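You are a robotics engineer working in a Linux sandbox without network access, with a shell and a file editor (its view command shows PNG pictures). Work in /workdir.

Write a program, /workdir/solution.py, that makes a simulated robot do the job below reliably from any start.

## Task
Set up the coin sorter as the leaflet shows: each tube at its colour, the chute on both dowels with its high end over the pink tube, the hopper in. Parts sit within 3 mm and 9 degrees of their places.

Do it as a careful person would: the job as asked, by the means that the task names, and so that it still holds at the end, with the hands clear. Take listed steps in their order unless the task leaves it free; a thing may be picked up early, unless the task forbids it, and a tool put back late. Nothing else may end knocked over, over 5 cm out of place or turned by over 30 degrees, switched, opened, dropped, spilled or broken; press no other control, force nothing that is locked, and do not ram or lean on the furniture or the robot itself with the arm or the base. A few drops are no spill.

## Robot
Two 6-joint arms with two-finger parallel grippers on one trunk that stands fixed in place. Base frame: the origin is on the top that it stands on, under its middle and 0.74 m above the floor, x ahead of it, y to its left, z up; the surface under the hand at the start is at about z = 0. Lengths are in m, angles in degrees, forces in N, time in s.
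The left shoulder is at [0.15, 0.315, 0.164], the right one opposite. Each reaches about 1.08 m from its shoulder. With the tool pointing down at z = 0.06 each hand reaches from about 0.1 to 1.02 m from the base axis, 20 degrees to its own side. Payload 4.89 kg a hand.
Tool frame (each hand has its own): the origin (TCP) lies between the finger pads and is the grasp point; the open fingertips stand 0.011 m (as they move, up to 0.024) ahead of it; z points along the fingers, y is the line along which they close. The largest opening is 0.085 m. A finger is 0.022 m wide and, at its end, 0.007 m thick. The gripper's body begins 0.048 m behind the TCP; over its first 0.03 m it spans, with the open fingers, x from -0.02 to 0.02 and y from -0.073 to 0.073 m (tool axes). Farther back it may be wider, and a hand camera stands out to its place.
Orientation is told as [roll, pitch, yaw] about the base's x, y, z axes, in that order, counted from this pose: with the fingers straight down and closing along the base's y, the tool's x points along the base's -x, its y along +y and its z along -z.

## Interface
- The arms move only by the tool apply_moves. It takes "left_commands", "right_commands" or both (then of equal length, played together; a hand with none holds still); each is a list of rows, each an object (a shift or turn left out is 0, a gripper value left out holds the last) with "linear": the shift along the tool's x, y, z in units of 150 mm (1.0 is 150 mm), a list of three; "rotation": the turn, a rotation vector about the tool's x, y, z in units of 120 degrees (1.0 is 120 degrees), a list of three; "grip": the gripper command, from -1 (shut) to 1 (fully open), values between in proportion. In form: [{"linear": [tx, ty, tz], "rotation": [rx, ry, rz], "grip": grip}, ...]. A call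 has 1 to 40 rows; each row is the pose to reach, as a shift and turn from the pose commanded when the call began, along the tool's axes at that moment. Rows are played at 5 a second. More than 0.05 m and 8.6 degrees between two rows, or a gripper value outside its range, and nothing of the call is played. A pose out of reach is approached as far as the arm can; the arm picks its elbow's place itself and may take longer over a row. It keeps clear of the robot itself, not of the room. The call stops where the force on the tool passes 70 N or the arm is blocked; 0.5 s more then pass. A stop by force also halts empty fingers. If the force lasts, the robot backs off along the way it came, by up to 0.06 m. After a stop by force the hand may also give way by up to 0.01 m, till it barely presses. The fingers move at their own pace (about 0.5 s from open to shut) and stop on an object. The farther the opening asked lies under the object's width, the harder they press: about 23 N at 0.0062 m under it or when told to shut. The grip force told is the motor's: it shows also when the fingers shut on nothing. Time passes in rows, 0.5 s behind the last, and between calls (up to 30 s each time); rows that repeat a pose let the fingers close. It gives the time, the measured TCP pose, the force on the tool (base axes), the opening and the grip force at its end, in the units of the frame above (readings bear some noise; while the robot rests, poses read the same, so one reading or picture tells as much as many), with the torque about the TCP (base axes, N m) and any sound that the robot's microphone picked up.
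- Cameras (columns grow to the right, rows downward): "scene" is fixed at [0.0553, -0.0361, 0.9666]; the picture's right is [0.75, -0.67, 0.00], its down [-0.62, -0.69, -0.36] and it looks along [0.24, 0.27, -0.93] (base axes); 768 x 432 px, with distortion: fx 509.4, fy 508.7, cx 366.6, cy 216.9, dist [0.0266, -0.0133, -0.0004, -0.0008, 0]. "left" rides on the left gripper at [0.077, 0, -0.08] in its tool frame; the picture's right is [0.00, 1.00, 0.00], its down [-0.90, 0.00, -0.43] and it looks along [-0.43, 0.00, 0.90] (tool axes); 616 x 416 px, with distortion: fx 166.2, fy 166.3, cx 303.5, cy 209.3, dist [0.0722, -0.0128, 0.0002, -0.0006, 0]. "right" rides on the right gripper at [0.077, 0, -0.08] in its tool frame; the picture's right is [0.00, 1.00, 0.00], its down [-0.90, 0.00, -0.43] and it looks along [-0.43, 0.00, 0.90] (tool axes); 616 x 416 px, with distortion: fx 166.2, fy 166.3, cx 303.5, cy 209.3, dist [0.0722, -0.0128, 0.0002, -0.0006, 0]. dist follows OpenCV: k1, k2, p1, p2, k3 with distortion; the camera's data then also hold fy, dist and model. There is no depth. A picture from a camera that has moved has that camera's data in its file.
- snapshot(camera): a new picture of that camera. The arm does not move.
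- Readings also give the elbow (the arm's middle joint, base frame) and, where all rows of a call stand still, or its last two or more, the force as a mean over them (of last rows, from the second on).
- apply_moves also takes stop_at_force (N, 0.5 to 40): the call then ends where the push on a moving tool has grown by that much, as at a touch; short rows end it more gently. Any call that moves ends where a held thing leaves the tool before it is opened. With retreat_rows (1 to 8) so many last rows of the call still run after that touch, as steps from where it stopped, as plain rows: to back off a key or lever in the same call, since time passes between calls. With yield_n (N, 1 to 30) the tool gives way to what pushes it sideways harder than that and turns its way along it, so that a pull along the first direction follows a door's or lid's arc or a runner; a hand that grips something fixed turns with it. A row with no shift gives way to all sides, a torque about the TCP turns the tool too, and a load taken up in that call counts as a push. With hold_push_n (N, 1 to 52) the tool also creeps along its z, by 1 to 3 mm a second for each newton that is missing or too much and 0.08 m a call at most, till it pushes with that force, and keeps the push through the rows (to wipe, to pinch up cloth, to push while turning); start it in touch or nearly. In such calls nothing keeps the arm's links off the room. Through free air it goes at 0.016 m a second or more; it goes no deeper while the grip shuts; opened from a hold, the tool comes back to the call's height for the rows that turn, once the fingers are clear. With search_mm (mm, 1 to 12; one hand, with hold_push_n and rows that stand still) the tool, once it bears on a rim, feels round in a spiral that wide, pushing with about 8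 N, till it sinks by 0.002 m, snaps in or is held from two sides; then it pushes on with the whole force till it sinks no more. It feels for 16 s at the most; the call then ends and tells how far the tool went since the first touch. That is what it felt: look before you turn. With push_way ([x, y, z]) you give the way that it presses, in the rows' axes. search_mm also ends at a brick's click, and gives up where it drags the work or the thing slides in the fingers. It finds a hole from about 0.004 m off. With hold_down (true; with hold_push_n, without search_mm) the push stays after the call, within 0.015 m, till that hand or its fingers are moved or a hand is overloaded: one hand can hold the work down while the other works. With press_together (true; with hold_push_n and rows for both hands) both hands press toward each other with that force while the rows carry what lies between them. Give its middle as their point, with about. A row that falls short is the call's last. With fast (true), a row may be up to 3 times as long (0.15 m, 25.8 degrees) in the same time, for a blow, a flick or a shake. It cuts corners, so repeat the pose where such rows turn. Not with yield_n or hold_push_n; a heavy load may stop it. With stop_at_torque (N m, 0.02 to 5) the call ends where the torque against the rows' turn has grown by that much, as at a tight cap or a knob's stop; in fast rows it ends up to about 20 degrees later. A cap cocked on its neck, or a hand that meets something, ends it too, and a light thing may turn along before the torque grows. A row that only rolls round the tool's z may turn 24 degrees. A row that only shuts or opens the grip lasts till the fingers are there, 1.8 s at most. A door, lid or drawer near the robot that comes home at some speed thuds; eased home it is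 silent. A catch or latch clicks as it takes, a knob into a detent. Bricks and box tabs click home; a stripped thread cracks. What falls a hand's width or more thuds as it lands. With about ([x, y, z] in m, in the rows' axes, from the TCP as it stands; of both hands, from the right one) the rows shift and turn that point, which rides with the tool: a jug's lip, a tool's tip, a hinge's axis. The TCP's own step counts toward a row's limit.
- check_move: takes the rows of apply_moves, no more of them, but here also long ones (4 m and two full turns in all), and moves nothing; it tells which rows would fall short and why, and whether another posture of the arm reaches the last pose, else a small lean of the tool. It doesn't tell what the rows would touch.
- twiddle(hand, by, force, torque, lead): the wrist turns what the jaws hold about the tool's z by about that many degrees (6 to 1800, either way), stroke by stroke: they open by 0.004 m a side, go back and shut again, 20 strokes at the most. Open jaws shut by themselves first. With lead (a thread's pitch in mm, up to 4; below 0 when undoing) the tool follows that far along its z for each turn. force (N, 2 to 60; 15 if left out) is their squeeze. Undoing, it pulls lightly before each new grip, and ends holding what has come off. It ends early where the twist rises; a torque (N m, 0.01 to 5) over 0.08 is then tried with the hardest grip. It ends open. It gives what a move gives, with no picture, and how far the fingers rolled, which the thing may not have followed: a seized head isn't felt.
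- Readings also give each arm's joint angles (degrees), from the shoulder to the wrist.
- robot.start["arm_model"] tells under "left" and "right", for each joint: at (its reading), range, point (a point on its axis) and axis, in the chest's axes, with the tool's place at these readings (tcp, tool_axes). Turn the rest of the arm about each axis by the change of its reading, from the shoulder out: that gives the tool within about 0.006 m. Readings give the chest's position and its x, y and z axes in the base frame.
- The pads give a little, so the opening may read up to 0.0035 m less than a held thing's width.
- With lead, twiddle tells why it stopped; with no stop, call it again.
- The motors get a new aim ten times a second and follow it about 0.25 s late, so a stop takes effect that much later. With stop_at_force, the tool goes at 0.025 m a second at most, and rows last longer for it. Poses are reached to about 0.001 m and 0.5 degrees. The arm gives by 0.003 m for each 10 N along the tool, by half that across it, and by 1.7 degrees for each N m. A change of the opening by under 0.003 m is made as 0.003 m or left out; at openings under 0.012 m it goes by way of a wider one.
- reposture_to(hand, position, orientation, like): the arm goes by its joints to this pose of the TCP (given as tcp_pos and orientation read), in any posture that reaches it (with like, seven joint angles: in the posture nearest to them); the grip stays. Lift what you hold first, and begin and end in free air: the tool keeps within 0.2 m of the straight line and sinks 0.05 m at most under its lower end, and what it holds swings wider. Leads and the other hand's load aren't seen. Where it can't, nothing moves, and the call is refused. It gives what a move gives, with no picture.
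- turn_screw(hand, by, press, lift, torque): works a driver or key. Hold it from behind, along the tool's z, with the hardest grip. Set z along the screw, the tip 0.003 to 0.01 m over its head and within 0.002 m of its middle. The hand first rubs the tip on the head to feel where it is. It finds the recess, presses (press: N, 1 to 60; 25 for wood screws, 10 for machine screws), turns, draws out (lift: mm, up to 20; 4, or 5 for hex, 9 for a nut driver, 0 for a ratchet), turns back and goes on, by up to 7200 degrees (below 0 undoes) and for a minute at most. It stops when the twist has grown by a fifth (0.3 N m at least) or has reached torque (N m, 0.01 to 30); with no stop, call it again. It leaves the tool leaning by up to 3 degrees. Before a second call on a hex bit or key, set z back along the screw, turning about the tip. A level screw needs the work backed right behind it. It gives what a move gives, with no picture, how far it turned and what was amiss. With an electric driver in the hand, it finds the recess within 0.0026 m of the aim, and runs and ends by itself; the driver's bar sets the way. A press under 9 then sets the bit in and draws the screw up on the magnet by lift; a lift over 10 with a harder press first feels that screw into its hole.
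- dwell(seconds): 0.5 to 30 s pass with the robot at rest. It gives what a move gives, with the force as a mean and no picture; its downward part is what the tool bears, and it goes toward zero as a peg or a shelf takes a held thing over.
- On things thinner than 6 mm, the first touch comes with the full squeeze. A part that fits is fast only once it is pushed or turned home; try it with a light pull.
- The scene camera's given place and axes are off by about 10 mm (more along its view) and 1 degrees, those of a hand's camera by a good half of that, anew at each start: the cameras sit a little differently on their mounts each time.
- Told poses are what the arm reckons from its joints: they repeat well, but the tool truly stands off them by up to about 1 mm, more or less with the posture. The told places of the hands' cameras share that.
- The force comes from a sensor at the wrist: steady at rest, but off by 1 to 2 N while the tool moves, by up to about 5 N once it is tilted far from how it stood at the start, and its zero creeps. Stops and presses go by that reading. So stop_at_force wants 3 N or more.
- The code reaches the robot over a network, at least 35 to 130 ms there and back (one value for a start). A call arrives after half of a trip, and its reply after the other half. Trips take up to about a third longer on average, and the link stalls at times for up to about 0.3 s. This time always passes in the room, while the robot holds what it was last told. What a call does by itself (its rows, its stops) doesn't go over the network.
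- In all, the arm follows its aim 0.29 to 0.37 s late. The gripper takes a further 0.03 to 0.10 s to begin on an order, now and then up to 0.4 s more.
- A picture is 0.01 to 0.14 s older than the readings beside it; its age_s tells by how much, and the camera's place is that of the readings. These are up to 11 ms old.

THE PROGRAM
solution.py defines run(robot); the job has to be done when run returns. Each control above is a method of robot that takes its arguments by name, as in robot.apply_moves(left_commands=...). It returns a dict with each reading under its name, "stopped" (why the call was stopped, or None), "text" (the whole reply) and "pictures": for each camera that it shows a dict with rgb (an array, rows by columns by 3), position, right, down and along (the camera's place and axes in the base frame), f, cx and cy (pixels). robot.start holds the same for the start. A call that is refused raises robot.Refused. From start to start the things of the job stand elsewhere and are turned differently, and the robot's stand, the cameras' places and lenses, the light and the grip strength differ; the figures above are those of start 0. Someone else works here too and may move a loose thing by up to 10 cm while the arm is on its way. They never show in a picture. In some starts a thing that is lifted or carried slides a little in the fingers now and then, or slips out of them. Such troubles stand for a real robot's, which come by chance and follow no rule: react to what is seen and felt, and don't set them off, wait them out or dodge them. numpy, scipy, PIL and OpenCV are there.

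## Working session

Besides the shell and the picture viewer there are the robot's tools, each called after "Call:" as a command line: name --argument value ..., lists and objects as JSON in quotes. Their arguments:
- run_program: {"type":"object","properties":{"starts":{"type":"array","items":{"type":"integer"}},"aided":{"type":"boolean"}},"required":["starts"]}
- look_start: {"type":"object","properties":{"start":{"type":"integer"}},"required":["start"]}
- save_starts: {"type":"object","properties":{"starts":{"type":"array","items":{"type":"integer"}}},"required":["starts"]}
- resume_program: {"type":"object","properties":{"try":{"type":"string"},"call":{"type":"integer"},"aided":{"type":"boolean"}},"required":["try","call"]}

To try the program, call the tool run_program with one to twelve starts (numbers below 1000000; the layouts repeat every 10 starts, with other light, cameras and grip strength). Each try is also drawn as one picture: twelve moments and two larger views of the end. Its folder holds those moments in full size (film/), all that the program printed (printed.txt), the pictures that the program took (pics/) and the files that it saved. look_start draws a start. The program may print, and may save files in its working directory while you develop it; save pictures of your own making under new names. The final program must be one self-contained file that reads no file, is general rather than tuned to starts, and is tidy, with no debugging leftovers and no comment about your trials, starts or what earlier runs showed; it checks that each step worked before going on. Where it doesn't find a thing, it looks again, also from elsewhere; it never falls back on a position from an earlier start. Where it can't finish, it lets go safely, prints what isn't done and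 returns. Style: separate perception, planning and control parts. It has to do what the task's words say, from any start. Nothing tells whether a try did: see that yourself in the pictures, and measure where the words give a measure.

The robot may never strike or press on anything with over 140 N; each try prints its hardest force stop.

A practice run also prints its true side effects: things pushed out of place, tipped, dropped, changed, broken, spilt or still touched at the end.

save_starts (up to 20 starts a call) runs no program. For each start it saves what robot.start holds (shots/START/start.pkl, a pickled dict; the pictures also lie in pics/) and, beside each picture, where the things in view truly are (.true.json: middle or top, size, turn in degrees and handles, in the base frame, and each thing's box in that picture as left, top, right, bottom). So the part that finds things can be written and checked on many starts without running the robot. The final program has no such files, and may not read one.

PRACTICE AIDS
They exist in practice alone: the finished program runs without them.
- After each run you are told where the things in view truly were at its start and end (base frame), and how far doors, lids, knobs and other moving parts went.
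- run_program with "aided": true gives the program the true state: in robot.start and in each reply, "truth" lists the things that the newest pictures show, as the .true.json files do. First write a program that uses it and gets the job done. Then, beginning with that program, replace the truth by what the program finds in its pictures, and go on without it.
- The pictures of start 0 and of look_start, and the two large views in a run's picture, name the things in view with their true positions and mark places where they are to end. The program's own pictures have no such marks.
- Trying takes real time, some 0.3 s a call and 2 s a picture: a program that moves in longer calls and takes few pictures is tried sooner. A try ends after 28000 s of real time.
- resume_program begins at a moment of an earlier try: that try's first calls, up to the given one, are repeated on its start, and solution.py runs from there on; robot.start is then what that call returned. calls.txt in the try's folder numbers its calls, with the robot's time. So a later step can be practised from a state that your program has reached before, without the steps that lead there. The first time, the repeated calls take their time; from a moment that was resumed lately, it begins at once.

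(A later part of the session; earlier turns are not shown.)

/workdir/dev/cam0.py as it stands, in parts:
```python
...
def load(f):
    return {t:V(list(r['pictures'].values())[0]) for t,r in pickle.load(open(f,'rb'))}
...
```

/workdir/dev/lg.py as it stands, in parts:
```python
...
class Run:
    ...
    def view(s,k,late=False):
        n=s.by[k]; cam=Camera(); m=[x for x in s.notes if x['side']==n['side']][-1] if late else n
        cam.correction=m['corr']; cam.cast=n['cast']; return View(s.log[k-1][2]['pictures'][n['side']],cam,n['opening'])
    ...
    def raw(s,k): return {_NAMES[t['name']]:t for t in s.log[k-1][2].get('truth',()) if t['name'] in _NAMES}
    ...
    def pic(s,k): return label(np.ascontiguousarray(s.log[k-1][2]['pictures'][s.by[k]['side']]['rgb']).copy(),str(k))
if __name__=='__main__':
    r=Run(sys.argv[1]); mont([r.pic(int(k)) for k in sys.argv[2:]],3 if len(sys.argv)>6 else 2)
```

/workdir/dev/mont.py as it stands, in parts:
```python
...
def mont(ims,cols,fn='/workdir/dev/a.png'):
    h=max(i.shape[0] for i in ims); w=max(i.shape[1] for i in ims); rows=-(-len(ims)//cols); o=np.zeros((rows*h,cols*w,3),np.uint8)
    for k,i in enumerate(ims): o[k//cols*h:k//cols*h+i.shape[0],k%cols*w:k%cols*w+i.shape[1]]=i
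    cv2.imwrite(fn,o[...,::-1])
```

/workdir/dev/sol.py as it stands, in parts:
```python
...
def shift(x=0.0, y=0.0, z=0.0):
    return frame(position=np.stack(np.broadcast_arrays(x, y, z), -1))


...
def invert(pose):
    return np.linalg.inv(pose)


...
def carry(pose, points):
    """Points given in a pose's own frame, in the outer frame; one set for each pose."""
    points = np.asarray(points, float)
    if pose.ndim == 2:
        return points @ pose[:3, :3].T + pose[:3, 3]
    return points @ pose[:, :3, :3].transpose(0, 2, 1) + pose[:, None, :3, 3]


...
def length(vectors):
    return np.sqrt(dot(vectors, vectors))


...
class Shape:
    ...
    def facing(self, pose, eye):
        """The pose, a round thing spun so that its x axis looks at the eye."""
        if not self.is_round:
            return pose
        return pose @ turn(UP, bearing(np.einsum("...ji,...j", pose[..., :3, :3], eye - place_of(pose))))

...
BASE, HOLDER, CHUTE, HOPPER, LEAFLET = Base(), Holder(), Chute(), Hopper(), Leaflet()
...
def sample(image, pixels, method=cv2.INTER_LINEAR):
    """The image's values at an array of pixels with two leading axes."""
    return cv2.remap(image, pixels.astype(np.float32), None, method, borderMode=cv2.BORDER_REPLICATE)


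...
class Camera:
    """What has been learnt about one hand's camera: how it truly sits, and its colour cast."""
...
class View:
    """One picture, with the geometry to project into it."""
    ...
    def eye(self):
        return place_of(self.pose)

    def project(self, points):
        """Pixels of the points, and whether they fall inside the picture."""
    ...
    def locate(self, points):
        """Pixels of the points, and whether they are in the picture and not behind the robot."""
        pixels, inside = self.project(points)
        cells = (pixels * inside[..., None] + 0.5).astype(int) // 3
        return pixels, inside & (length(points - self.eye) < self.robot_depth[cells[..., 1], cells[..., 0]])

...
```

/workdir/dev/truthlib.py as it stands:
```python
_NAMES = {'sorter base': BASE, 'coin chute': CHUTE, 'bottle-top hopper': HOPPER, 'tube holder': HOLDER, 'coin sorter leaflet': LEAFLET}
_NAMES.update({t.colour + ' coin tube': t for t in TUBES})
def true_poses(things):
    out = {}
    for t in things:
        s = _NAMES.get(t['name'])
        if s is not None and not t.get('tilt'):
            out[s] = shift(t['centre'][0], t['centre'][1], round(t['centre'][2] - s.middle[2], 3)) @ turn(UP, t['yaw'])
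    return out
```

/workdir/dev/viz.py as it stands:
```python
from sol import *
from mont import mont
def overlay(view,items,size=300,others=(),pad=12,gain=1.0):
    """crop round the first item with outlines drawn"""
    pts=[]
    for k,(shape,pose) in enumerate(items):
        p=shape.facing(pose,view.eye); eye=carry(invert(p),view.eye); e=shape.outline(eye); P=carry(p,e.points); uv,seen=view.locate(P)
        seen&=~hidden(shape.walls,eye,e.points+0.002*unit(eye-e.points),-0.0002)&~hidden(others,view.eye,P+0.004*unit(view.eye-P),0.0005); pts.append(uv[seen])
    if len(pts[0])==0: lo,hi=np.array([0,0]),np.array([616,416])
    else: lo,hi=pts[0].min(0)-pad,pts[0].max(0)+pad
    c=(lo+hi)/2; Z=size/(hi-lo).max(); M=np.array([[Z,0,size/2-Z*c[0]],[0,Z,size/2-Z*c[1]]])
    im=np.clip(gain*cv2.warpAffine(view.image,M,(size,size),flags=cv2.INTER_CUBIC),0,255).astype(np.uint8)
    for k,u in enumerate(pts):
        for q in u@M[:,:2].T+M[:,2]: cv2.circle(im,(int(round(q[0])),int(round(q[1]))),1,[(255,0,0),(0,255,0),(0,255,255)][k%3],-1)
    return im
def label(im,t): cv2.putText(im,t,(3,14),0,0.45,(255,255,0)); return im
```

```bash
cd /workdir; for s in 20:238:256 28:214:240 29:268:286 26:250:268; do IFS=: read n a b <<< $s; echo == $n; awk -v a=$a -v b=$b '{ if (match($0,/\[[0-9]+\]/)) k=substr($0,RSTART+1,RLENGTH-2)+0; if (k>=a && k<=b) print substr($0,1,190)}' runs/018_start$n/trace.txt; done; cat > dev/seg <<'E'
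#!/bin/sh
awk -v a=$2 -v b=$3 '{ if (match($0,/^ +\[[0-9]+\]/)) {s=substr($0,RSTART,RLENGTH); gsub(/[^0-9]/,"",s); k=s+0}; if (k>=a && k<=b) print substr($0,1,175)}' /workdir/runs/$1*/trace.txt
E
chmod +x dev/seg
```

```text
== 20
   [238] t398 right {'stop_at_force': 4} [0.4109, 0.2165, 0.2288] F [0.0, 0.0, 1.8] w 0.0536  []
   height left -4.3
   [241] sits hopper False c0.67 s0.12 m0.28 err 0.5 -9.7 -2.8 tilt 0.1/47 at [0.413, 0.238, 0.195]
   [251] confirm base True c0.83 s0.51 m0.67 err 0.1 0.9 1.0 yaw 0.59
   [251] sits hopper False c0.46 s0.07 m0.17 err 1.4 -11.1 -2.7 tilt 0.1/47 at [0.413, 0.238, 0.195]
Trouble: the hopper does not sit right.
hopper
   [256] find hopper 1 False c0.77 s0.08 m0.29 err 87.3 132.0 -172.6 tilt 73.9/87 at [0.416, 0.242, 0.197] 0.3s
== 28
   [216] sits hopper False c0.58 s0.09 m0.23 err -4.7 -8.8 -3.6 tilt 0.2/51 at [0.342, 0.316, 0.196]
   [226] confirm base True c0.80 s0.25 m0.44 err -0.7 -0.5 1.3 yaw -0.16
   [226] sits hopper False c0.41 s0.07 m0.15 err -4.9 -9.0 -3.5 tilt 0.2/51 at [0.342, 0.316, 0.196]
Trouble: the hopper does not sit right.
hopper
   [231] find hopper 1 False c0.83 s0.02 m0.27 err 103.1 168.6 -173.6 tilt 73.9/84 at [0.35, 0.321, 0.198] 0.3s
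   [234] find hopper 2 False c0.72 s0.05 m0.25 err 193.7 145.4 -165.5 tilt 180.0/74 at [0.292, 0.373, 0.193] 0.4s
   [236] t412 right {} [0.3025, 0.2099, 0.1526] F [-0.1, 0.1, 0.0] w 0.0847  ['heard: thud']
Trouble: the right hand did not get where it was sent.
hopper
== 29
   [270] sits hopper False c0.69 s0.10 m0.27 err -0.5 -8.4 -3.6 tilt 0.1/48 at [0.374, 0.296, 0.195]
   [281] confirm base True c0.93 s0.38 m0.63 err -0.4 -0.5 0.5 yaw -0.46
   [281] sits hopper False c0.44 s0.06 m0.16 err -2.2 -6.5 -3.2 tilt 0.1/48 at [0.374, 0.296, 0.195]
Trouble: the hopper does not sit right.
hopper
   [286] find hopper 1 False c0.78 s0.10 m0.31 err 131.1 181.0 -172.6 tilt 73.9/88 at [0.383, 0.3, 0.197] 0.3s
== 26
   [251] sits hopper False c0.70 s0.13 m0.30 err -1.9 -9.9 -2.7 tilt 0.1/50 at [0.385, 0.583, 0.195]
   [262] confirm base True c0.89 s0.57 m0.77 err 0.3 0.4 0.2 yaw -0.33
   [262] sits hopper False c0.37 s0.07 m0.14 err -2.7 -9.2 -2.7 tilt 0.1/50 at [0.385, 0.583, 0.195]
Trouble: the hopper does not sit right.
hopper
   [267] find hopper 1 False c0.78 s0.07 m0.29 err 73.7 104.7 -172.6 tilt 73.9/85 at [0.388, 0.588, 0.197] 0.2s
```

```bash
cd /workdir; ./dev/seg 018_start20 218 241; ./dev/seg 018_start25 243 270;  ./dev/seg 018_start34 250 270; cd dev; python - <<'E'
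from lg import *
r=Run('018_start20'); ks=[k for k in sorted(r.by) if 220<k<252]; print(ks)
ims=[]
for k in ks:
    t=r.raw(k).get(HOPPER); print(k,t and (t['centre'],t['tilt']), r.by[k]['opening'])
ims=[r.pic(k)[60:360,150:460] for k in ks]; mont(ims,4)
E
```

```text
   [218] sits chute True c0.65 s0.46 m0.49 err 0.4 0.0 0.6 yaw 0.25
hopper
   approach hopper right cost 0.1 tilt 0/0 seat 3s
   [222] confirm hopper True c0.86 s0.49 m0.68 err -0.1 1.0 -0.2
   [224] t377 right {'stop_at_force': 5} [0.2661, -0.1062, 0.0504] F [0.0, -0.2, -0.1] w 0.0708  []
   [225] confirm hopper True c0.72 s0.59 m0.64 err -0.1 1.1 -0.1
   [229] held hopper c0.79 s0.43 m0.58 err 1.4 4.7 -2.3 tilt 1.3/0 slid [-2.4  2.7 -1.6]
   [232] held hopper c0.79 s0.47 m0.60 err 0.9 8.3 -17.6 tilt 7.4/1 slid [-7.8 15.4  7.3]
   [232] confirm chute True c0.78 s0.49 m0.61 err 0.2 0.2 0.7 yaw 0.27
   [236] held hopper c0.79 s0.41 m0.56 err 2.1 9.9 -17.1 tilt 0.1/6 slid [-0. -0. -0.]
   [236] confirm chute True c0.81 s0.44 m0.60 err 0.4 -0.1 0.8 yaw 0.24
   [238] t398 right {'stop_at_force': 4} [0.4109, 0.2165, 0.2288] F [0.0, 0.0, 1.8] w 0.0536  []
   height left -4.3
   [241] sits hopper False c0.67 s0.12 m0.28 err 0.5 -9.7 -2.8 tilt 0.1/47 at [0.413, 0.238, 0.195]
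   [246] held hopper c0.75 s0.35 m0.49 err 0.5 -2.4 -2.8 tilt 0.5/1 slid [-0. -0. -0.]
   [246] confirm chute True c0.78 s0.60 m0.71 err -0.3 -0.3 0.2 yaw -0.19
   [250] held hopper c0.75 s0.40 m0.52 err 0.4 -3.3 -2.8 tilt 0.0/1 slid [-0. -0.  0.]
   [250] confirm chute True c0.85 s0.54 m0.72 err -0.2 -0.3 0.0 yaw -0.26
   [252] t445 left {'stop_at_force': 4} [0.3648, 0.0565, 0.2279] F [1.0, -0.1, 1.4] w 0.0524 stopped in row 9 (left hand): the force on the tool changed  []
   height left 8.4
   [253] t446 left {'stop_at_force': 8} [0.3648, 0.0564, 0.2277] F [0.6, -0.3, 1.5] w 0.0524 stopped in row 3 (left hand): the force on the tool changed  []
   height left 8.2
   [254] t464 left {'hold_push_n': 8, 'search_mm': 4.0} [0.3638, 0.052, 0.2196] F [3.4, -2.6, 7.3] w 0.0524  []
   height left 0.1
   [257] sits hopper True c0.83 s0.58 m0.73 err -0.2 -0.8 0.9
None
   [267] confirm base True c0.76 s0.46 m0.58 err -0.4 -0.3 0.6 yaw 0.57
   [267] sits chute True c0.86 s0.57 m0.75 err -1.0 -0.5 0.8 yaw -0.54
   [267] sits hopper True c0.78 s0.38 m0.53 err -0.6 -1.0 0.9
The coin sorter is set up.
   [252] held hopper c0.82 s0.40 m0.58 err -0.6 -1.1 -1.2 slid [ 0.5 -0.6  0.7]
   [252] confirm chute True c0.84 s0.61 m0.76 err 0.2 0.8 0.2 yaw -0.08
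   [254] t427 left {'stop_at_force': 4} [0.3854, 0.1831, 0.2141] F [0.3, -0.5, -0.3] w 0.0531 stopped in row 15 (left hand): the force on the tool changed []
   height left -2.1
   [257] sits hopper True c0.85 s0.52 m0.70 err -0.1 0.2 0.5
None
   [268] confirm base True c0.75 s0.47 m0.58 err 0.2 0.9 0.2 yaw 0.07
   [268] sits chute True c0.72 s0.57 m0.63 err -0.2 1.3 0.3 yaw -0.19
   [268] sits hopper True c0.81 s0.53 m0.67 err 0.5 0.1 0.2
The coin sorter is set up.
[222, 225, 229, 232, 236, 241, 245, 248, 251]
222 ([0.266, -0.107, 0.028], 0) 0.0708
225 ([0.266, -0.107, 0.028], 0) 0.0708
229 ([0.265, -0.108, 0.091], 0) 0.0531
232 ([0.412, 0.225, 0.26], 1) 0.0531
236 ([0.411, 0.218, 0.23], 6) 0.0531
241 ([0.413, 0.238, 0.195], 47) 0.0708
245 ([0.413, 0.238, 0.195], 47) 0.0851
248 ([0.413, 0.238, 0.195], 47) 0.0851
251 ([0.413, 0.238, 0.195], 47) 0.0851
```

View /workdir/dev/a.png

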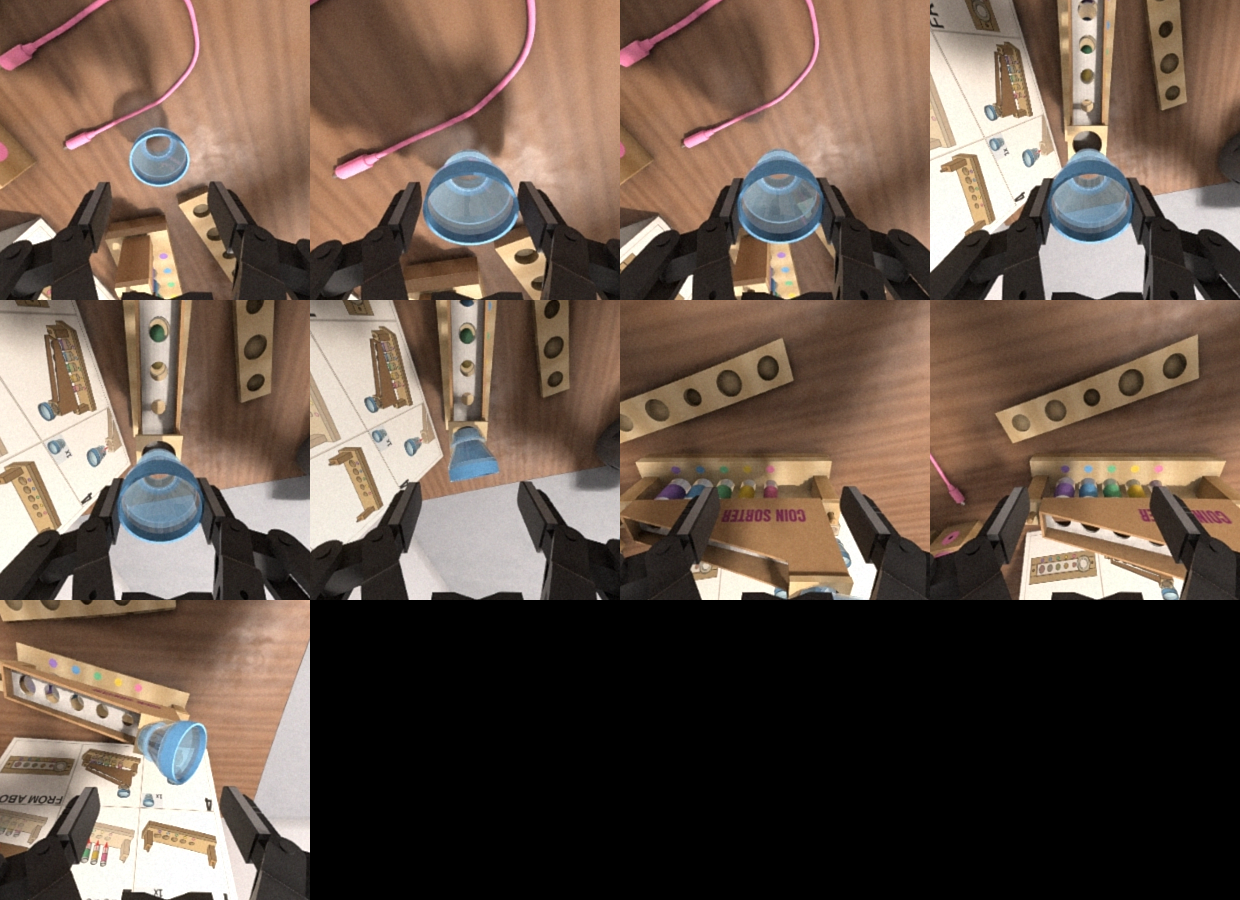

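```bash
cd /workdir/dev; cat > t12.py <<'E'
from lg import *
ims=[]
for name,ks in (('018_start20',(222,225,229,232)),('018_start25',(240,246,257,267)),('018_start34',(252,257,265,268))):
    r=Run(name)
    for k in ks:
        k=min(r.by,key=lambda j:abs(j-k)); t=r.raw(k).get(HOPPER)
        if not t: continue
        v=r.view(k,True); p=shift(*t['centre'])@shift(z=-0.0275)
        ims.append(label(overlay(v,[(HOPPER,p)],400,pad=8),'%d t%d'%(k,t['tilt'])))
mont(ims,4)
E
python t12.py
```

```text
(no output)
```

View /workdir/dev/a.png

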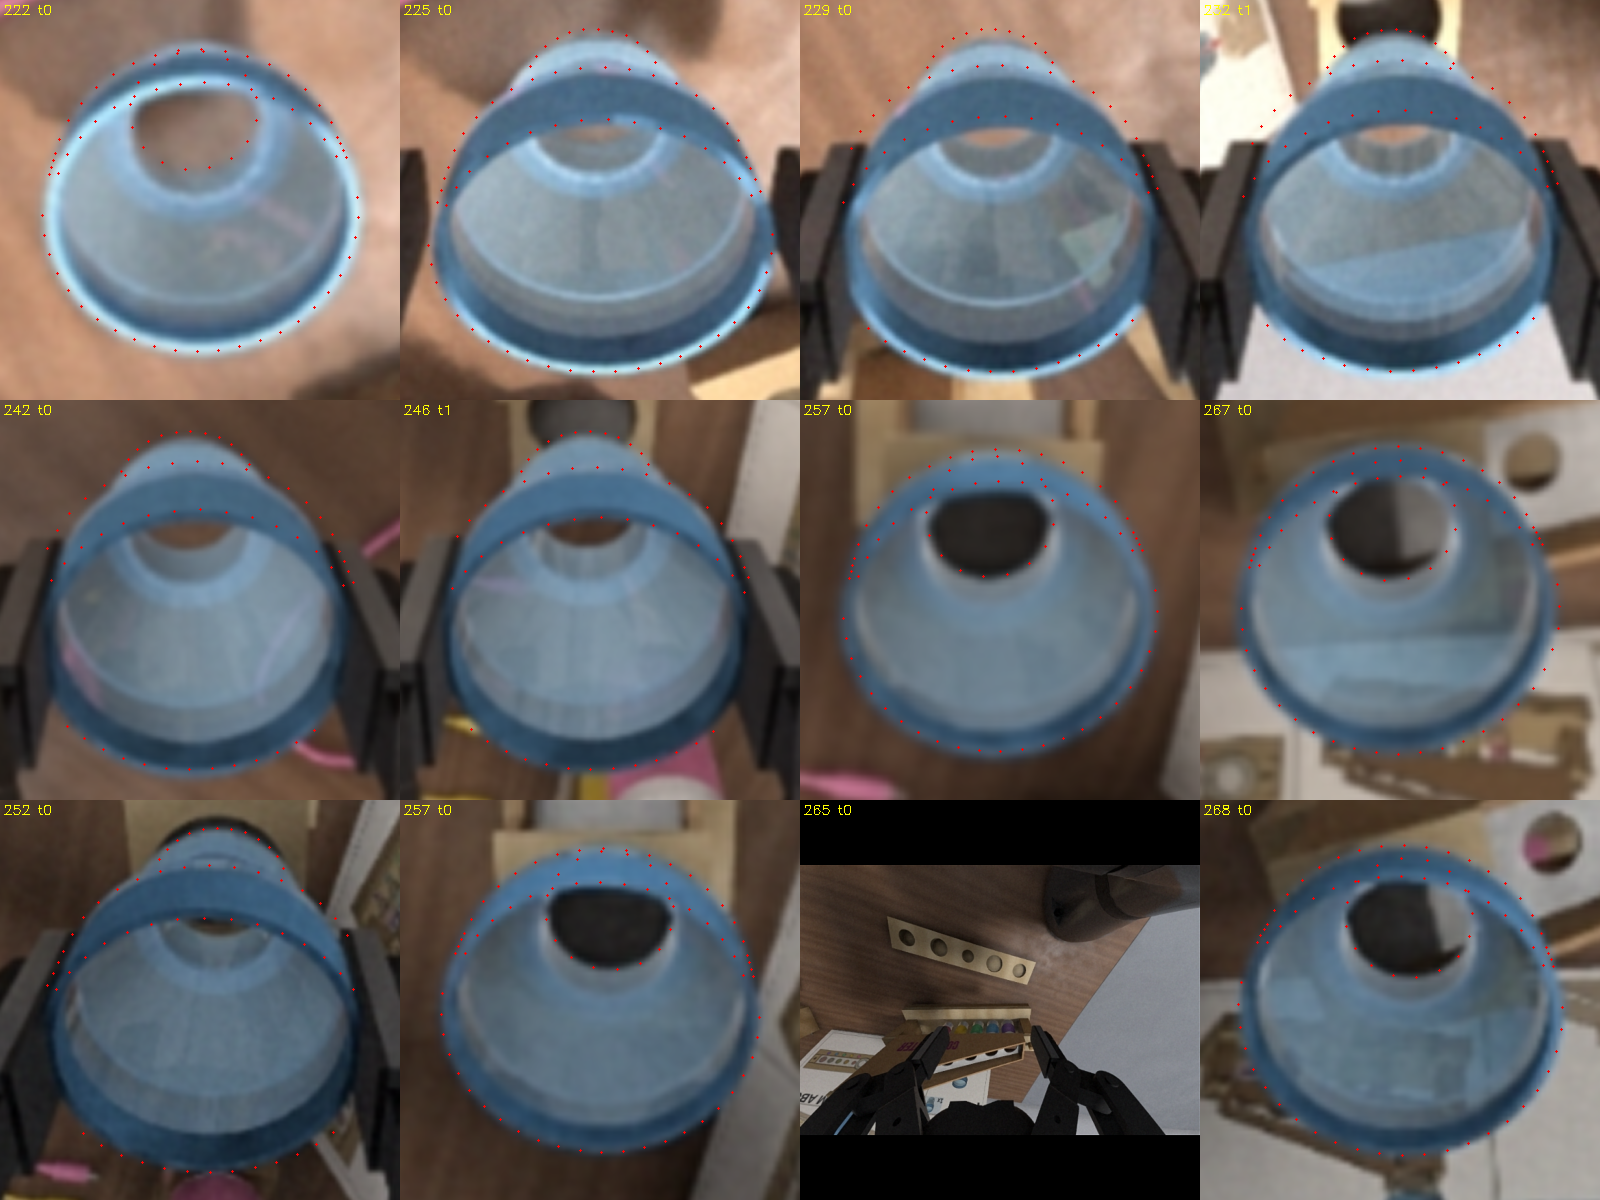

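```bash
cd /workdir/dev; cat > t13.py <<'E'
from lg import *
import gc
data=[]
for name in ['018_start%d'%n for n in (20,21,25,26,28,29,34)]+['016_start3']:
    r=Run(name)
    for k in sorted(r.by):
        t=r.raw(k).get(HOPPER)
        if not t or 'state' not in r.by[k]: continue
        v=r.view(k,True); d=length(np.array(t['centre'])-v.eye)
        if d<0.3 and v.locate(np.array(t['centre']))[1]:
            n=r.by[k]; m=[x for x in r.notes if x['side']==n['side']][-1]
            data.append(dict(name=name,k=k,pic=r.log[k-1][2]['pictures'][n['side']],corr=m['corr'],cast=n['cast'],opening=n['opening'],t=t,load=n['load'],d=d,truth=r.log[k-1][2]['truth'],poses=n['poses']))
    del r; gc.collect()
pickle.dump(data,open('hop.pkl','wb')); print(len(data),sum(d['t']['tilt']==0 for d in data))
E
python t13.py; cat > t14.py <<'E'
from lg import *
data=pickle.load(open('hop.pkl','rb'))
def view_of(d):
    cam=Camera(); cam.correction=d['corr']; cam.cast=d['cast']; return View(d['pic'],cam,d['opening'])
if __name__=='__main__':
  rs=np.arange(0.008,0.034,0.0002); zs=np.arange(-0.004,0.060,0.0002)
  acc=np.zeros((2,2,len(zs),len(rs))); n=0
  for d in data:
    if d['t']['tilt']>0 or d['d']>0.21: continue
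    v=view_of(d); p=shift(*d['t']['centre'])@shift(z=-0.0275)
    if abs(p[2,3])<0.002: p[2,3]=0
    p=HOPPER.facing(p,v.eye); eye=carry(invert(p),v.eye)
    if eye[0]<0.04: continue
    n+=1; L=np.log(v.image+10)
    for s,angs in enumerate((np.arange(-60,61,10),np.arange(120,241,10))):
        for a in angs:
            R,Z=np.meshgrid(rs,zs); P=np.stack([R*np.cos(np.radians(a)),R*np.sin(np.radians(a)),Z],-1)
            uv,ok=v.locate(carry(p,P.reshape(-1,3)).reshape(P.shape)); I=sample(L,uv,cv2.INTER_CUBIC)
            g=np.gradient(I,axis=1)*ok[...,None]
            acc[s,0]+=g.mean(-1); acc[s,1]+=length(g)
  print(n); ims=[]
  for s in range(2):
    for c in range(2):
        a=acc[s,c]; a=(128+127*a/np.abs(a).max() if c==0 else 255*(a-a.min())/(a.max()-a.min())).astype(np.uint8)[::-1]
        im=cv2.cvtColor(cv2.resize(a,None,fx=2.5,fy=2.5),cv2.COLOR_GRAY2RGB)
        for x in range(10,34,5): cv2.putText(im,str(x),(int((x-8)*12.5)-8,795),0,0.4,(255,0,0)); im[:,int((x-8)*12.5),0][::6]=255
        for z in range(0,60,5): cv2.putText(im,str(z),(0,int((60-z)*12.5)+4),0,0.4,(255,0,0)); im[int((60-z)*12.5),::6,0]=255
        ims.append(im)
  mont(ims,4)
E
python t14.py
```

```text
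145 69
45
```

View /workdir/dev/a.png

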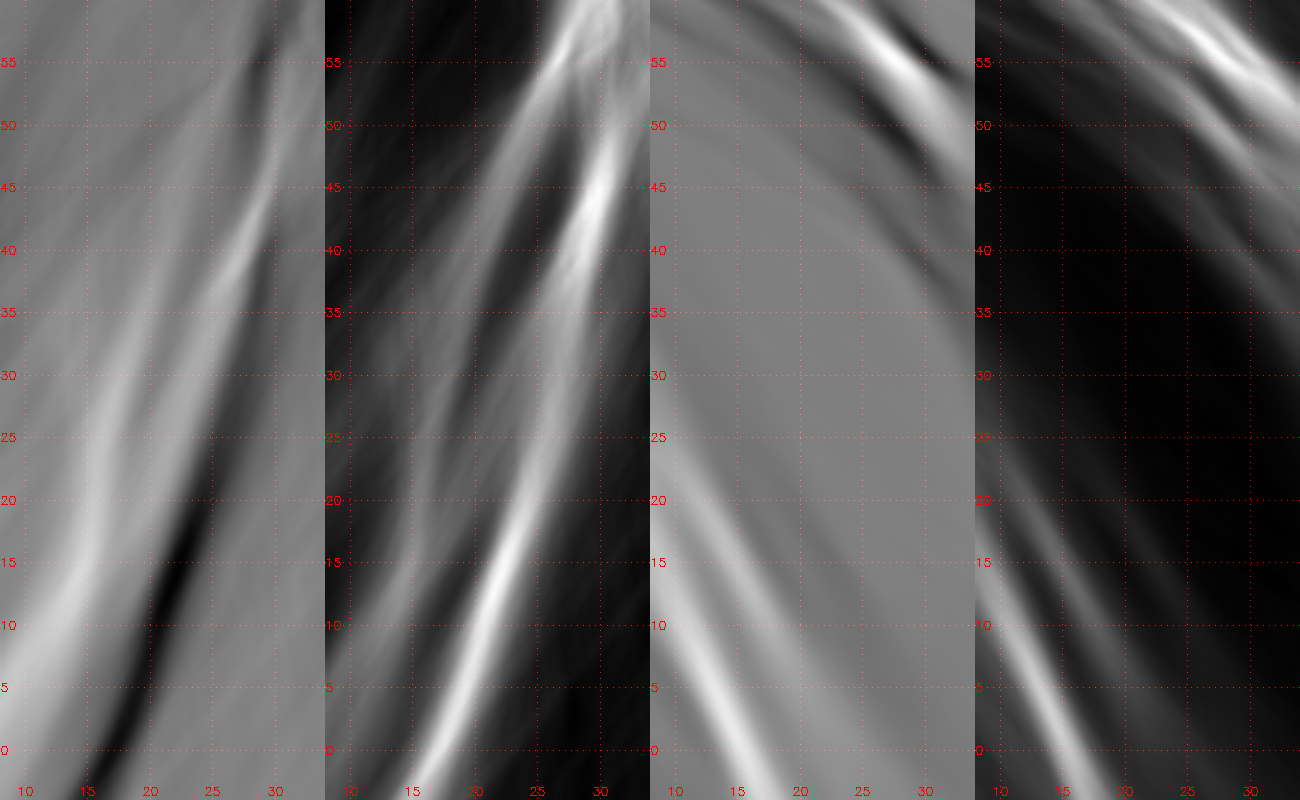

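```bash
cd /workdir/dev; python - <<'E'
from t14 import *
ims=[]; seen={}
for d in sorted(data,key=lambda d:d['d']):
    key=(d['name'],d['t']['tilt'])
    if d['t']['tilt']>20 and seen.get(key,0)<2 and len(ims)<15:
        seen[key]=seen.get(key,0)+1
        v=view_of(d); c=np.array(d['t']['centre']); uv,_=v.project(c); Z=3.2*d['d']/0.16
        M=np.array([[Z,0,150-Z*uv[0]],[0,Z,150-Z*uv[1]]])
        ims.append(label(cv2.warpAffine(d['pic']['rgb'],M,(300,300),flags=cv2.INTER_CUBIC),'%s %d t%d z%.3f'%(d['name'][-2:],d['k'],d['t']['tilt'],c[2])))
mont(ims,5)
E
```

```text
(no output)
```

View /workdir/dev/a.png

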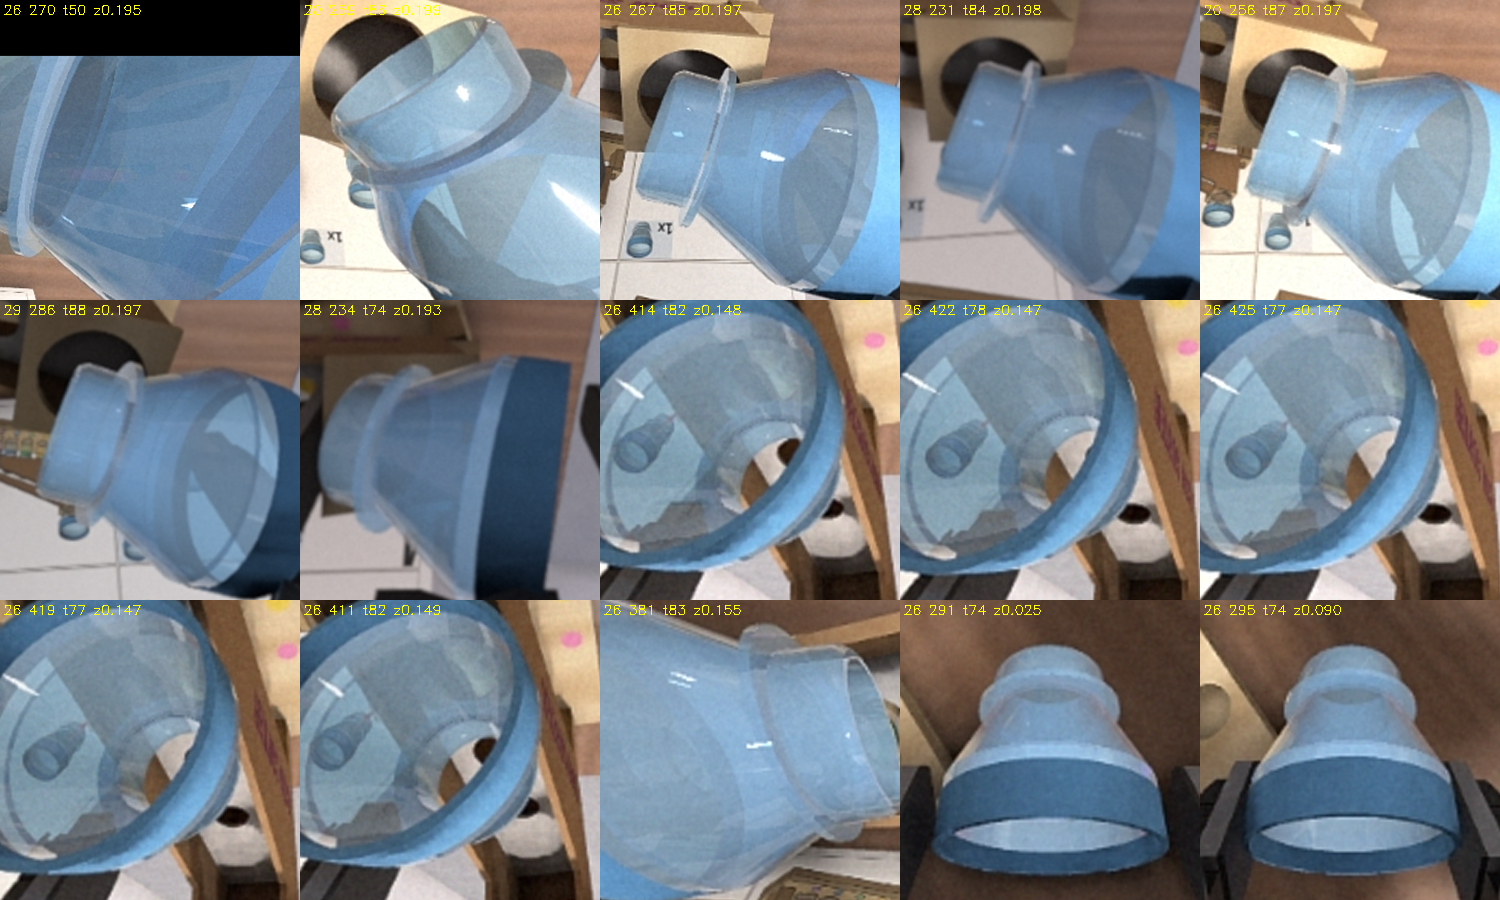

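```bash
cd /workdir; ./dev/seg 018_start25 0 12; ./dev/seg 018_start26 0 24; echo; ./dev/seg 018_start29 286 364 | grep -v "find hopper"; cd dev; python - <<'E'
from lg import *
for n,ks in (('018_start25',(1,2,3,5,6)),('018_start29',(349,350,351,352))):
    r=Run(n); print({k:v for k,v in r.start.items() if 'joint' in k or 'tcp' in k})
    for k in ks:
        e=r.log[k-1]; t=e[2]['text']
        print(k,e[0],len(e[1].get('left_commands',e[1].get('right_commands',()))),' | '.join(l for l in t.split('\n') if any(w in l for w in ('tcp_pos','joint angles','stopped','lean','short','reach','orient')))[:520])
E
```

```text
purple tube
   [3] t5 left {} [-0.0131, 0.7655, 0.5152] F [0.1, -0.8, 0.0] w 0.0851 stopped in row 5 (left hand): the arm was blocked; the comma []
Trouble: the left hand did not get where it was sent.
purple tube
   [6] t9 left {} [-0.0659, 0.7455, 0.5374] F [0.2, 0.3, -0.1] w 0.0851 stopped in row 6 (left hand): the arm was blocked; the comma []
Trouble: the left hand did not get where it was sent.
purple tube
purple tube
   [11] find base 3 True c0.66 s0.56 m0.57 err -6.1 1.6 3.0 yaw -0.27 6.6s
   [11] find leaflet 3 True c0.85 s0.49 m0.67 err -0.8 5.9 -0.5 yaw 0.51 1.8s
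Trouble: the right camera gives no steady view of the base.
purple tube

   [294] t503 left {} [0.3004, 0.2096, 0.1704] F [0.1, 0.2, 0.6] w 0.0848  ['heard: thud, thud']
   [351] t605 right {} [0.4713, -0.1357, 0.2144] F [0.6, 2.2, 5.5] w 0.0864 stopped in row 17 (right hand): the force on the tool passed []
Trouble: the right hand did not get where it was sent.
hopper
   [362] t624 right {} [0.4237, -0.3093, 0.1774] F [-3.9, -0.2, 3.4] w 0.086 stopped in row 11 (right hand): the force on the tool passed []
Trouble: the right hand did not get where it was sent.
hopper
{'left_tcp_pos': [0.3697, 0.5723, 0.3272], 'left_joint angles': [-49.1, -24.2, 0.0, 111.7, 87.6, 89.9, -49.1], 'right_tcp_pos': [0.3881, 0.0212, 0.3263], 'right_joint angles': [39.2, 5.6, 0.0, 87.1, 92.8, 89.9, 39.2]}
1 check_move 23 every row is in reach
2 apply_moves 14 left_tcp_pos: [0.0721, 0.7759, 0.4822] | left_orientation: [0.0, 0.0, 39.6] | left_joint angles: [-110.2, -17.8, 0.0, 84.4, 66.6, 90.0, -70.6] | right_tcp_pos: [0.3881, 0.0212, 0.3262] | right_orientation: [0.1, 0.0, 0.0] | right_joint angles: [39.2, 5.6, 0.0, 87.2, 92.8, 89.9, 39.2] | the left upper arm leant on something, up to 13 N
3 apply_moves 13 left_tcp_pos: [-0.0131, 0.7655, 0.5152] | left_orientation: [0.1, -0.6, 48.4] | left_joint angles: [-124.6, -16.5, 0.0, 78.3, 62.1, 89.4, -76.3] | right_tcp_pos: [0.3881, 0.0212, 0.3261] | right_orientation: [0.1, 0.0, 0.0] | right_joint angles: [39.2, 5.6, 0.0, 87.2, 92.8, 89.9, 39.2] | the left upper arm leant on something, up to 35 N | stopped in row 5 (left hand): the arm was blocked; the commanded pose is now the measured one
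5 check_move 11 every row is in reach
6 apply_moves 13 left_tcp_pos: [-0.0659, 0.7455, 0.5374] | left_orientation: [0.2, -0.7, 54.4] | left_joint angles: [-134.2, -15.6, 0.0, 74.0, 58.8, 89.3, -79.8] | right_tcp_pos: [0.3884, 0.0207, 0.326] | right_orientation: [0.1, 0.0, 0.0] | right_joint angles: [39.1, 5.6, 0.0, 87.2, 92.8, 89.9, 39.2] | the left upper arm leant on something, up to 19 N | stopped in row 6 (left hand): the arm was blocked; the commanded pose is now the measured one
{'left_tcp_pos': [0.515, 0.6193, 0.3101], 'left_joint angles': [-39.3, -1.6, 0.0, 97.0, 95.4, 89.9, -39.4], 'right_tcp_pos': [0.3848, 0.0515, 0.3271], 'right_joint angles': [41.9, 8.8, 0.0, 83.4, 92.1, 90.0, 41.9]}
349 snapshot 0 
350 check_move 16 every row is in reach
351 apply_moves 18 left_tcp_pos: [-0.1964, 0.6267, 0.6011] | left_orientation: [0.2, -0.3, 75.2] | left_joint angles: [-165.4, -12.4, 0.0, 60.1, 48.0, 89.7, -90.1] | right_tcp_pos: [0.4713, -0.1357, 0.2144] | right_orientation: [-5.1, 0.0, -0.7] | right_joint angles: [21.4, 3.4, 0.0, 105.9, 107.3, 94.7, 22.2] | stopped in row 17 (right hand): the force on the tool passed its limit at 102 N (the readings are from after the stop); the commanded pose is now the measured one
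352 dwell 0 left_tcp_pos: [-0.1964, 0.6267, 0.601] | left_orientation: [0.2, -0.3, 75.2] | left_joint angles: [-165.4, -12.4, 0.0, 60.1, 48.0, 89.7, -90.1] | right_tcp_pos: [0.4712, -0.1365, 0.2156] | right_orientation: [-3.4, -0.4, -0.6] | right_joint angles: [20.6, 2.5, 0.0, 106.8, 108.5, 93.3, 21.2]
```

```bash
cd /workdir; ./dev/seg 018_start23 140 345 | grep -v "confirm base True\|height left" | cut -c1-165
```

```text
   [140] sits yellow tube True c0.86 s0.44 m0.64 err 0.3 -0.4 0.6
pink tube
   approach pink tube right cost 0.5 tilt 0/0 seat 3s
   [144] confirm pink tube True c0.88 s0.45 m0.66 err 1.0 -0.5 0.1
   [146] t254 right {'stop_at_force': 5} [0.2021, 0.1782, 0.0605] F [0.0, 0.6, 0.5] w 0.0316  []
   [147] confirm pink tube True c0.85 s0.51 m0.68 err 1.0 -0.5 0.2
   [150] t258 right {} [0.2021, 0.1781, 0.1256] F [-0.4, 0.4, 0.1] w 0.0116 stopped in row 9 (right hand): the held thing left the tool; []
Trouble: the pink tube slipped out of the fingers.
pink tube
   [156] find pink tube 1 True c0.92 s0.32 m0.57 err 0.4 -0.9 0.3 tilt 90.0/90 at [0.2, 0.2, 0.024] 0.3s
   [162] find pink tube 2 True c0.93 s0.33 m0.59 err 0.8 -0.7 0.2 tilt 90.0/90 at [0.2, 0.2, 0.024] 0.4s
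   approach pink tube right cost 13.1 tilt 45/45 RELAY 9s
   [166] confirm pink tube True c0.91 s0.42 m0.66 err 1.3 -0.7 -0.0 tilt 91.8/90 at [0.2, 0.2, 0.024]
   [168] t291 right {'stop_at_force': 5} [0.2008, 0.2175, 0.0399] F [-1.2, 1.1, -1.7] w 0.032  []
   [169] confirm pink tube True c0.76 s0.43 m0.56 err 0.8 -0.6 -0.6 tilt 87.3/90 at [0.2, 0.2, 0.024]
   [174] held pink tube c0.60 s0.28 m0.35 err 0.0 -0.3 -0.7 tilt 87.3/90 at [0.201, 0.2, 0.089] slid [-0. -0. -0.]
   [178] held pink tube c0.75 s0.31 m0.46 err 1.2 -0.8 0.7 tilt 0.2/3 slid [-0. -0. -0.]
   [180] t312 right {'stop_at_force': 3.5} [0.1132, 0.2249, 0.0475] F [-1.3, 3.5, 2.2] w 0.02 stopped in row 15 (right hand): the force on the tool change []
   [183] confirm pink tube True c0.90 s0.46 m0.69 err -0.3 -0.3 -0.0
pink tube
   approach pink tube right cost 0.3 tilt 0/0 seat 5s
   [188] confirm pink tube True c0.87 s0.44 m0.65 err -0.1 -0.0 -0.0
   [190] t331 right {'stop_at_force': 5} [0.1273, 0.2219, 0.0547] F [0.0, 0.5, 0.6] w 0.0324  []
   [191] confirm pink tube True c0.84 s0.55 m0.71 err 0.1 -0.2 0.4
   [194] t335 right {} [0.1269, 0.2213, 0.1124] F [-0.1, 0.1, -0.3] w 0.0112 stopped in row 7 (right hand): the held thing left the tool; []
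Trouble: the pink tube slipped out of the fingers.
pink tube
   [200] find pink tube 1 True c0.78 s0.45 m0.58 err 0.6 -0.5 0.0 0.2s
   [206] find pink tube 2 True c0.90 s0.47 m0.69 err 0.3 -0.5 0.2 0.3s
   approach pink tube right cost 0.4 tilt 0/0 seat 3s
   [210] confirm pink tube True c0.86 s0.47 m0.66 err 0.4 -0.5 0.2
   [212] t364 right {'stop_at_force': 5} [0.128, 0.2212, 0.0553] F [-0.3, 0.2, 0.5] w 0.032  []
   [213] confirm pink tube True c0.84 s0.58 m0.74 err 0.3 -0.8 0.5
   [217] held pink tube c0.84 s0.63 m0.77 err 0.8 -1.5 1.4 slid [ 0.8 -1.  -0.6]
   [220] held pink tube c0.80 s0.51 m0.65 err 0.7 -1.5 1.1 tilt 0.2/1 slid [ 0.  0. -0.]
   [224] held pink tube c0.78 s0.66 m0.75 err 0.3 -1.2 1.7 tilt 0.2/1 slid [-0. -0. -0.]
   [226] t381 right {'stop_at_force': 4} [0.3471, 0.1179, 0.0841] F [-0.2, 0.3, 0.6] w 0.0204 stopped in row 5 (right hand): the force on the tool changed []
   [227] t384 right {'stop_at_force': 8} [0.3472, 0.1177, 0.0734] F [-0.3, -0.2, 1.0] w 0.0204 stopped in row 12 (right hand): the force on the tool change []
   [230] sits pink tube True c0.77 s0.48 m0.60 err 0.8 -0.9 0.6
chute
   [237] sits pink tube True c0.88 s0.40 m0.61 err 0.4 -0.7 0.5
   [237] sits yellow tube True c0.89 s0.44 m0.66 err 0.4 -0.3 0.5
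   [237] sits green tube True c0.88 s0.48 m0.69 err 0.7 -0.2 0.6
   [237] sits blue tube True c0.89 s0.53 m0.74 err 0.5 -0.6 0.7
   [237] sits purple tube True c0.91 s0.62 m0.84 err 0.0 -0.1 0.9
   [264] calibrate True [-0.4  4.3 -9.8 -0.  -0.5  0.5] err -0.3 0.7 0.5 yaw -0.45 [0.51 0.51 0.47 0.51 0.59 0.56]
   approach chute left cost 1.7 tilt 0/0 seat 33s
   [268] confirm chute True c0.80 s0.54 m0.67 err -0.4 0.6 -0.9 yaw -0.45
   [270] t463 left {'stop_at_force': 5} [0.4416, 0.4102, 0.0395] F [0.1, 0.3, 0.5] w 0.0544  []
   [271] confirm chute True c0.79 s0.44 m0.59 err -0.8 0.3 -0.7 yaw -0.37
   [275] held chute c0.79 s0.42 m0.57 err -1.0 0.7 -0.9 yaw -0.15 slid [-0. -0. -0.]
   [278] held chute c0.79 s0.48 m0.61 err -0.1 1.2 -0.5 yaw -0.37 tilt 5.7/6 slid [ 1.6 -0.3 -5.7]
   [282] held chute c0.77 s0.49 m0.61 err -0.6 1.5 -0.9 yaw 0.12 tilt 6.1/6 slid [ 3.1  0.2 -6.8]
   [284] t480 left {'stop_at_force': 4} [0.3433, 0.1634, 0.1517] F [2.1, 3.9, 3.5] w 0.0448 stopped in row 3 (left hand): the force on the tool changed  []
   [285] t482 left {'stop_at_force': 8} [0.3433, 0.1635, 0.1517] F [0.9, 1.1, 2.3] w 0.0448 stopped in row 3 (left hand): the force on the tool changed  []
   [286] t498 left {'hold_push_n': 8, 'search_mm': 4.0} [0.3423, 0.1766, 0.1435] F [-0.1, 1.7, 7.1] w 0.044  []
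   [288] held chute c0.78 s0.57 m0.68 err -0.4 1.0 0.1 yaw -0.58 tilt 2.0/2 slid [ 0.8 -1.6 -0.8]
   [291] held chute c0.79 s0.60 m0.72 err -0.0 1.6 0.5 yaw 0.01 tilt 0.4/1 slid [0. 0. 0.]
   [295] held chute c0.79 s0.57 m0.69 err -0.3 1.5 0.2 yaw 0.44 tilt 5.1/5 slid [-1.5  1.4 -4.2]
   [297] t510 left {'stop_at_force': 4} [0.3435, 0.162, 0.1532] F [0.7, 2.3, 2.9] w 0.0452 stopped in row 2 (left hand): the force on the tool changed  []
   [298] t511 left {'stop_at_force': 8} [0.3438, 0.1622, 0.1533] F [0.1, 0.5, 2.8] w 0.0452 stopped in row 3 (left hand): the force on the tool changed  []
   [299] t521 left {'hold_push_n': 8, 'search_mm': 4.0} [0.3457, 0.1706, 0.1476] F [5.5, 5.5, 6.7] w 0.0448  []
   [301] held chute c0.79 s0.59 m0.70 err 0.1 1.2 0.2 yaw -0.41 tilt 2.6/2 slid [-0.5 -0.3 -1.5]
   [304] held chute c0.72 s0.61 m0.66 err 0.2 1.7 0.2 yaw -0.25 tilt 0.3/1 slid [0. 0. 0.]
   [304] find base 1 True c0.81 s0.42 m0.58 err 0.4 0.7 0.0 yaw -0.15 1.2s
   [308] held chute c0.79 s0.60 m0.71 err -0.7 0.8 -0.5 yaw 0.58 tilt 4.8/5 slid [-1.8  1.8 -3.5]
   [310] t535 left {'stop_at_force': 4} [0.3467, 0.1628, 0.1539] F [1.9, 2.1, 2.6] w 0.0468 stopped in row 3 (left hand): the force on the tool changed  []
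   [311] t536 left {'stop_at_force': 8} [0.3469, 0.1629, 0.154] F [0.9, 2.2, 3.5] w 0.0468 stopped in row 4 (left hand): the force on the tool changed  []
   [312] t544 left {'hold_push_n': 8, 'search_mm': 4.0} [0.3494, 0.1689, 0.1424] F [1.1, 0.9, 2.2] w 0.0464 stopped in row 3 (left hand): it sank and bears again, or
   [314] held chute c0.81 s0.59 m0.71 err -0.3 0.6 -0.8 yaw 0.43 tilt 6.4/7 slid [-0.5 -0.2 -2.2]
Trouble: the chute does not go in.
chute
   [320] held chute c0.76 s0.60 m0.69 err -0.4 1.0 -0.2 yaw 0.63 tilt 0.3/1 slid [-0.  -0.   0.1]
   [322] t565 left {'stop_at_force': 3.5} [0.3416, 0.4277, 0.0428] F [0.7, -0.2, -0.7] w 0.0456 stopped in row 13 (left hand): the force on the tool changed []
   [325] confirm chute True c0.77 s0.67 m0.75 err 0.1 0.7 -0.5 yaw -0.27
   approach chute left cost 0.6 tilt 0/0 seat 2s
   [329] confirm chute True c0.70 s0.61 m0.63 err -0.2 0.7 -1.0 yaw -0.34
   [331] t578 left {'stop_at_force': 5} [0.3392, 0.4288, 0.039] F [-0.3, -0.1, 1.0] w 0.0548  []
   [332] confirm chute True c0.76 s0.43 m0.56 err -0.4 1.0 -0.7 yaw -0.30
   [336] held chute c0.76 s0.53 m0.63 err -0.1 1.5 -0.8 yaw 0.12 tilt 24.8/25 at [0.345, 0.422, 0.101] slid [-5.8  9.3 24.8]
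   [340] held chute c0.76 s0.58 m0.66 err -0.2 1.4 -0.6 yaw -0.41 tilt 5.6/5 slid [ 0.  -0.1  6.2]
   [340] find base 1 False c0.75 s0.03 m0.25 err 25.3 196.4 -0.0 yaw 132.51 0.5s
   [340] confirm base False c0.29 s0.01 m0.09 err 76.4 66.7 0.0 yaw 14.85
Trouble: the base is not where it was.
chute
```

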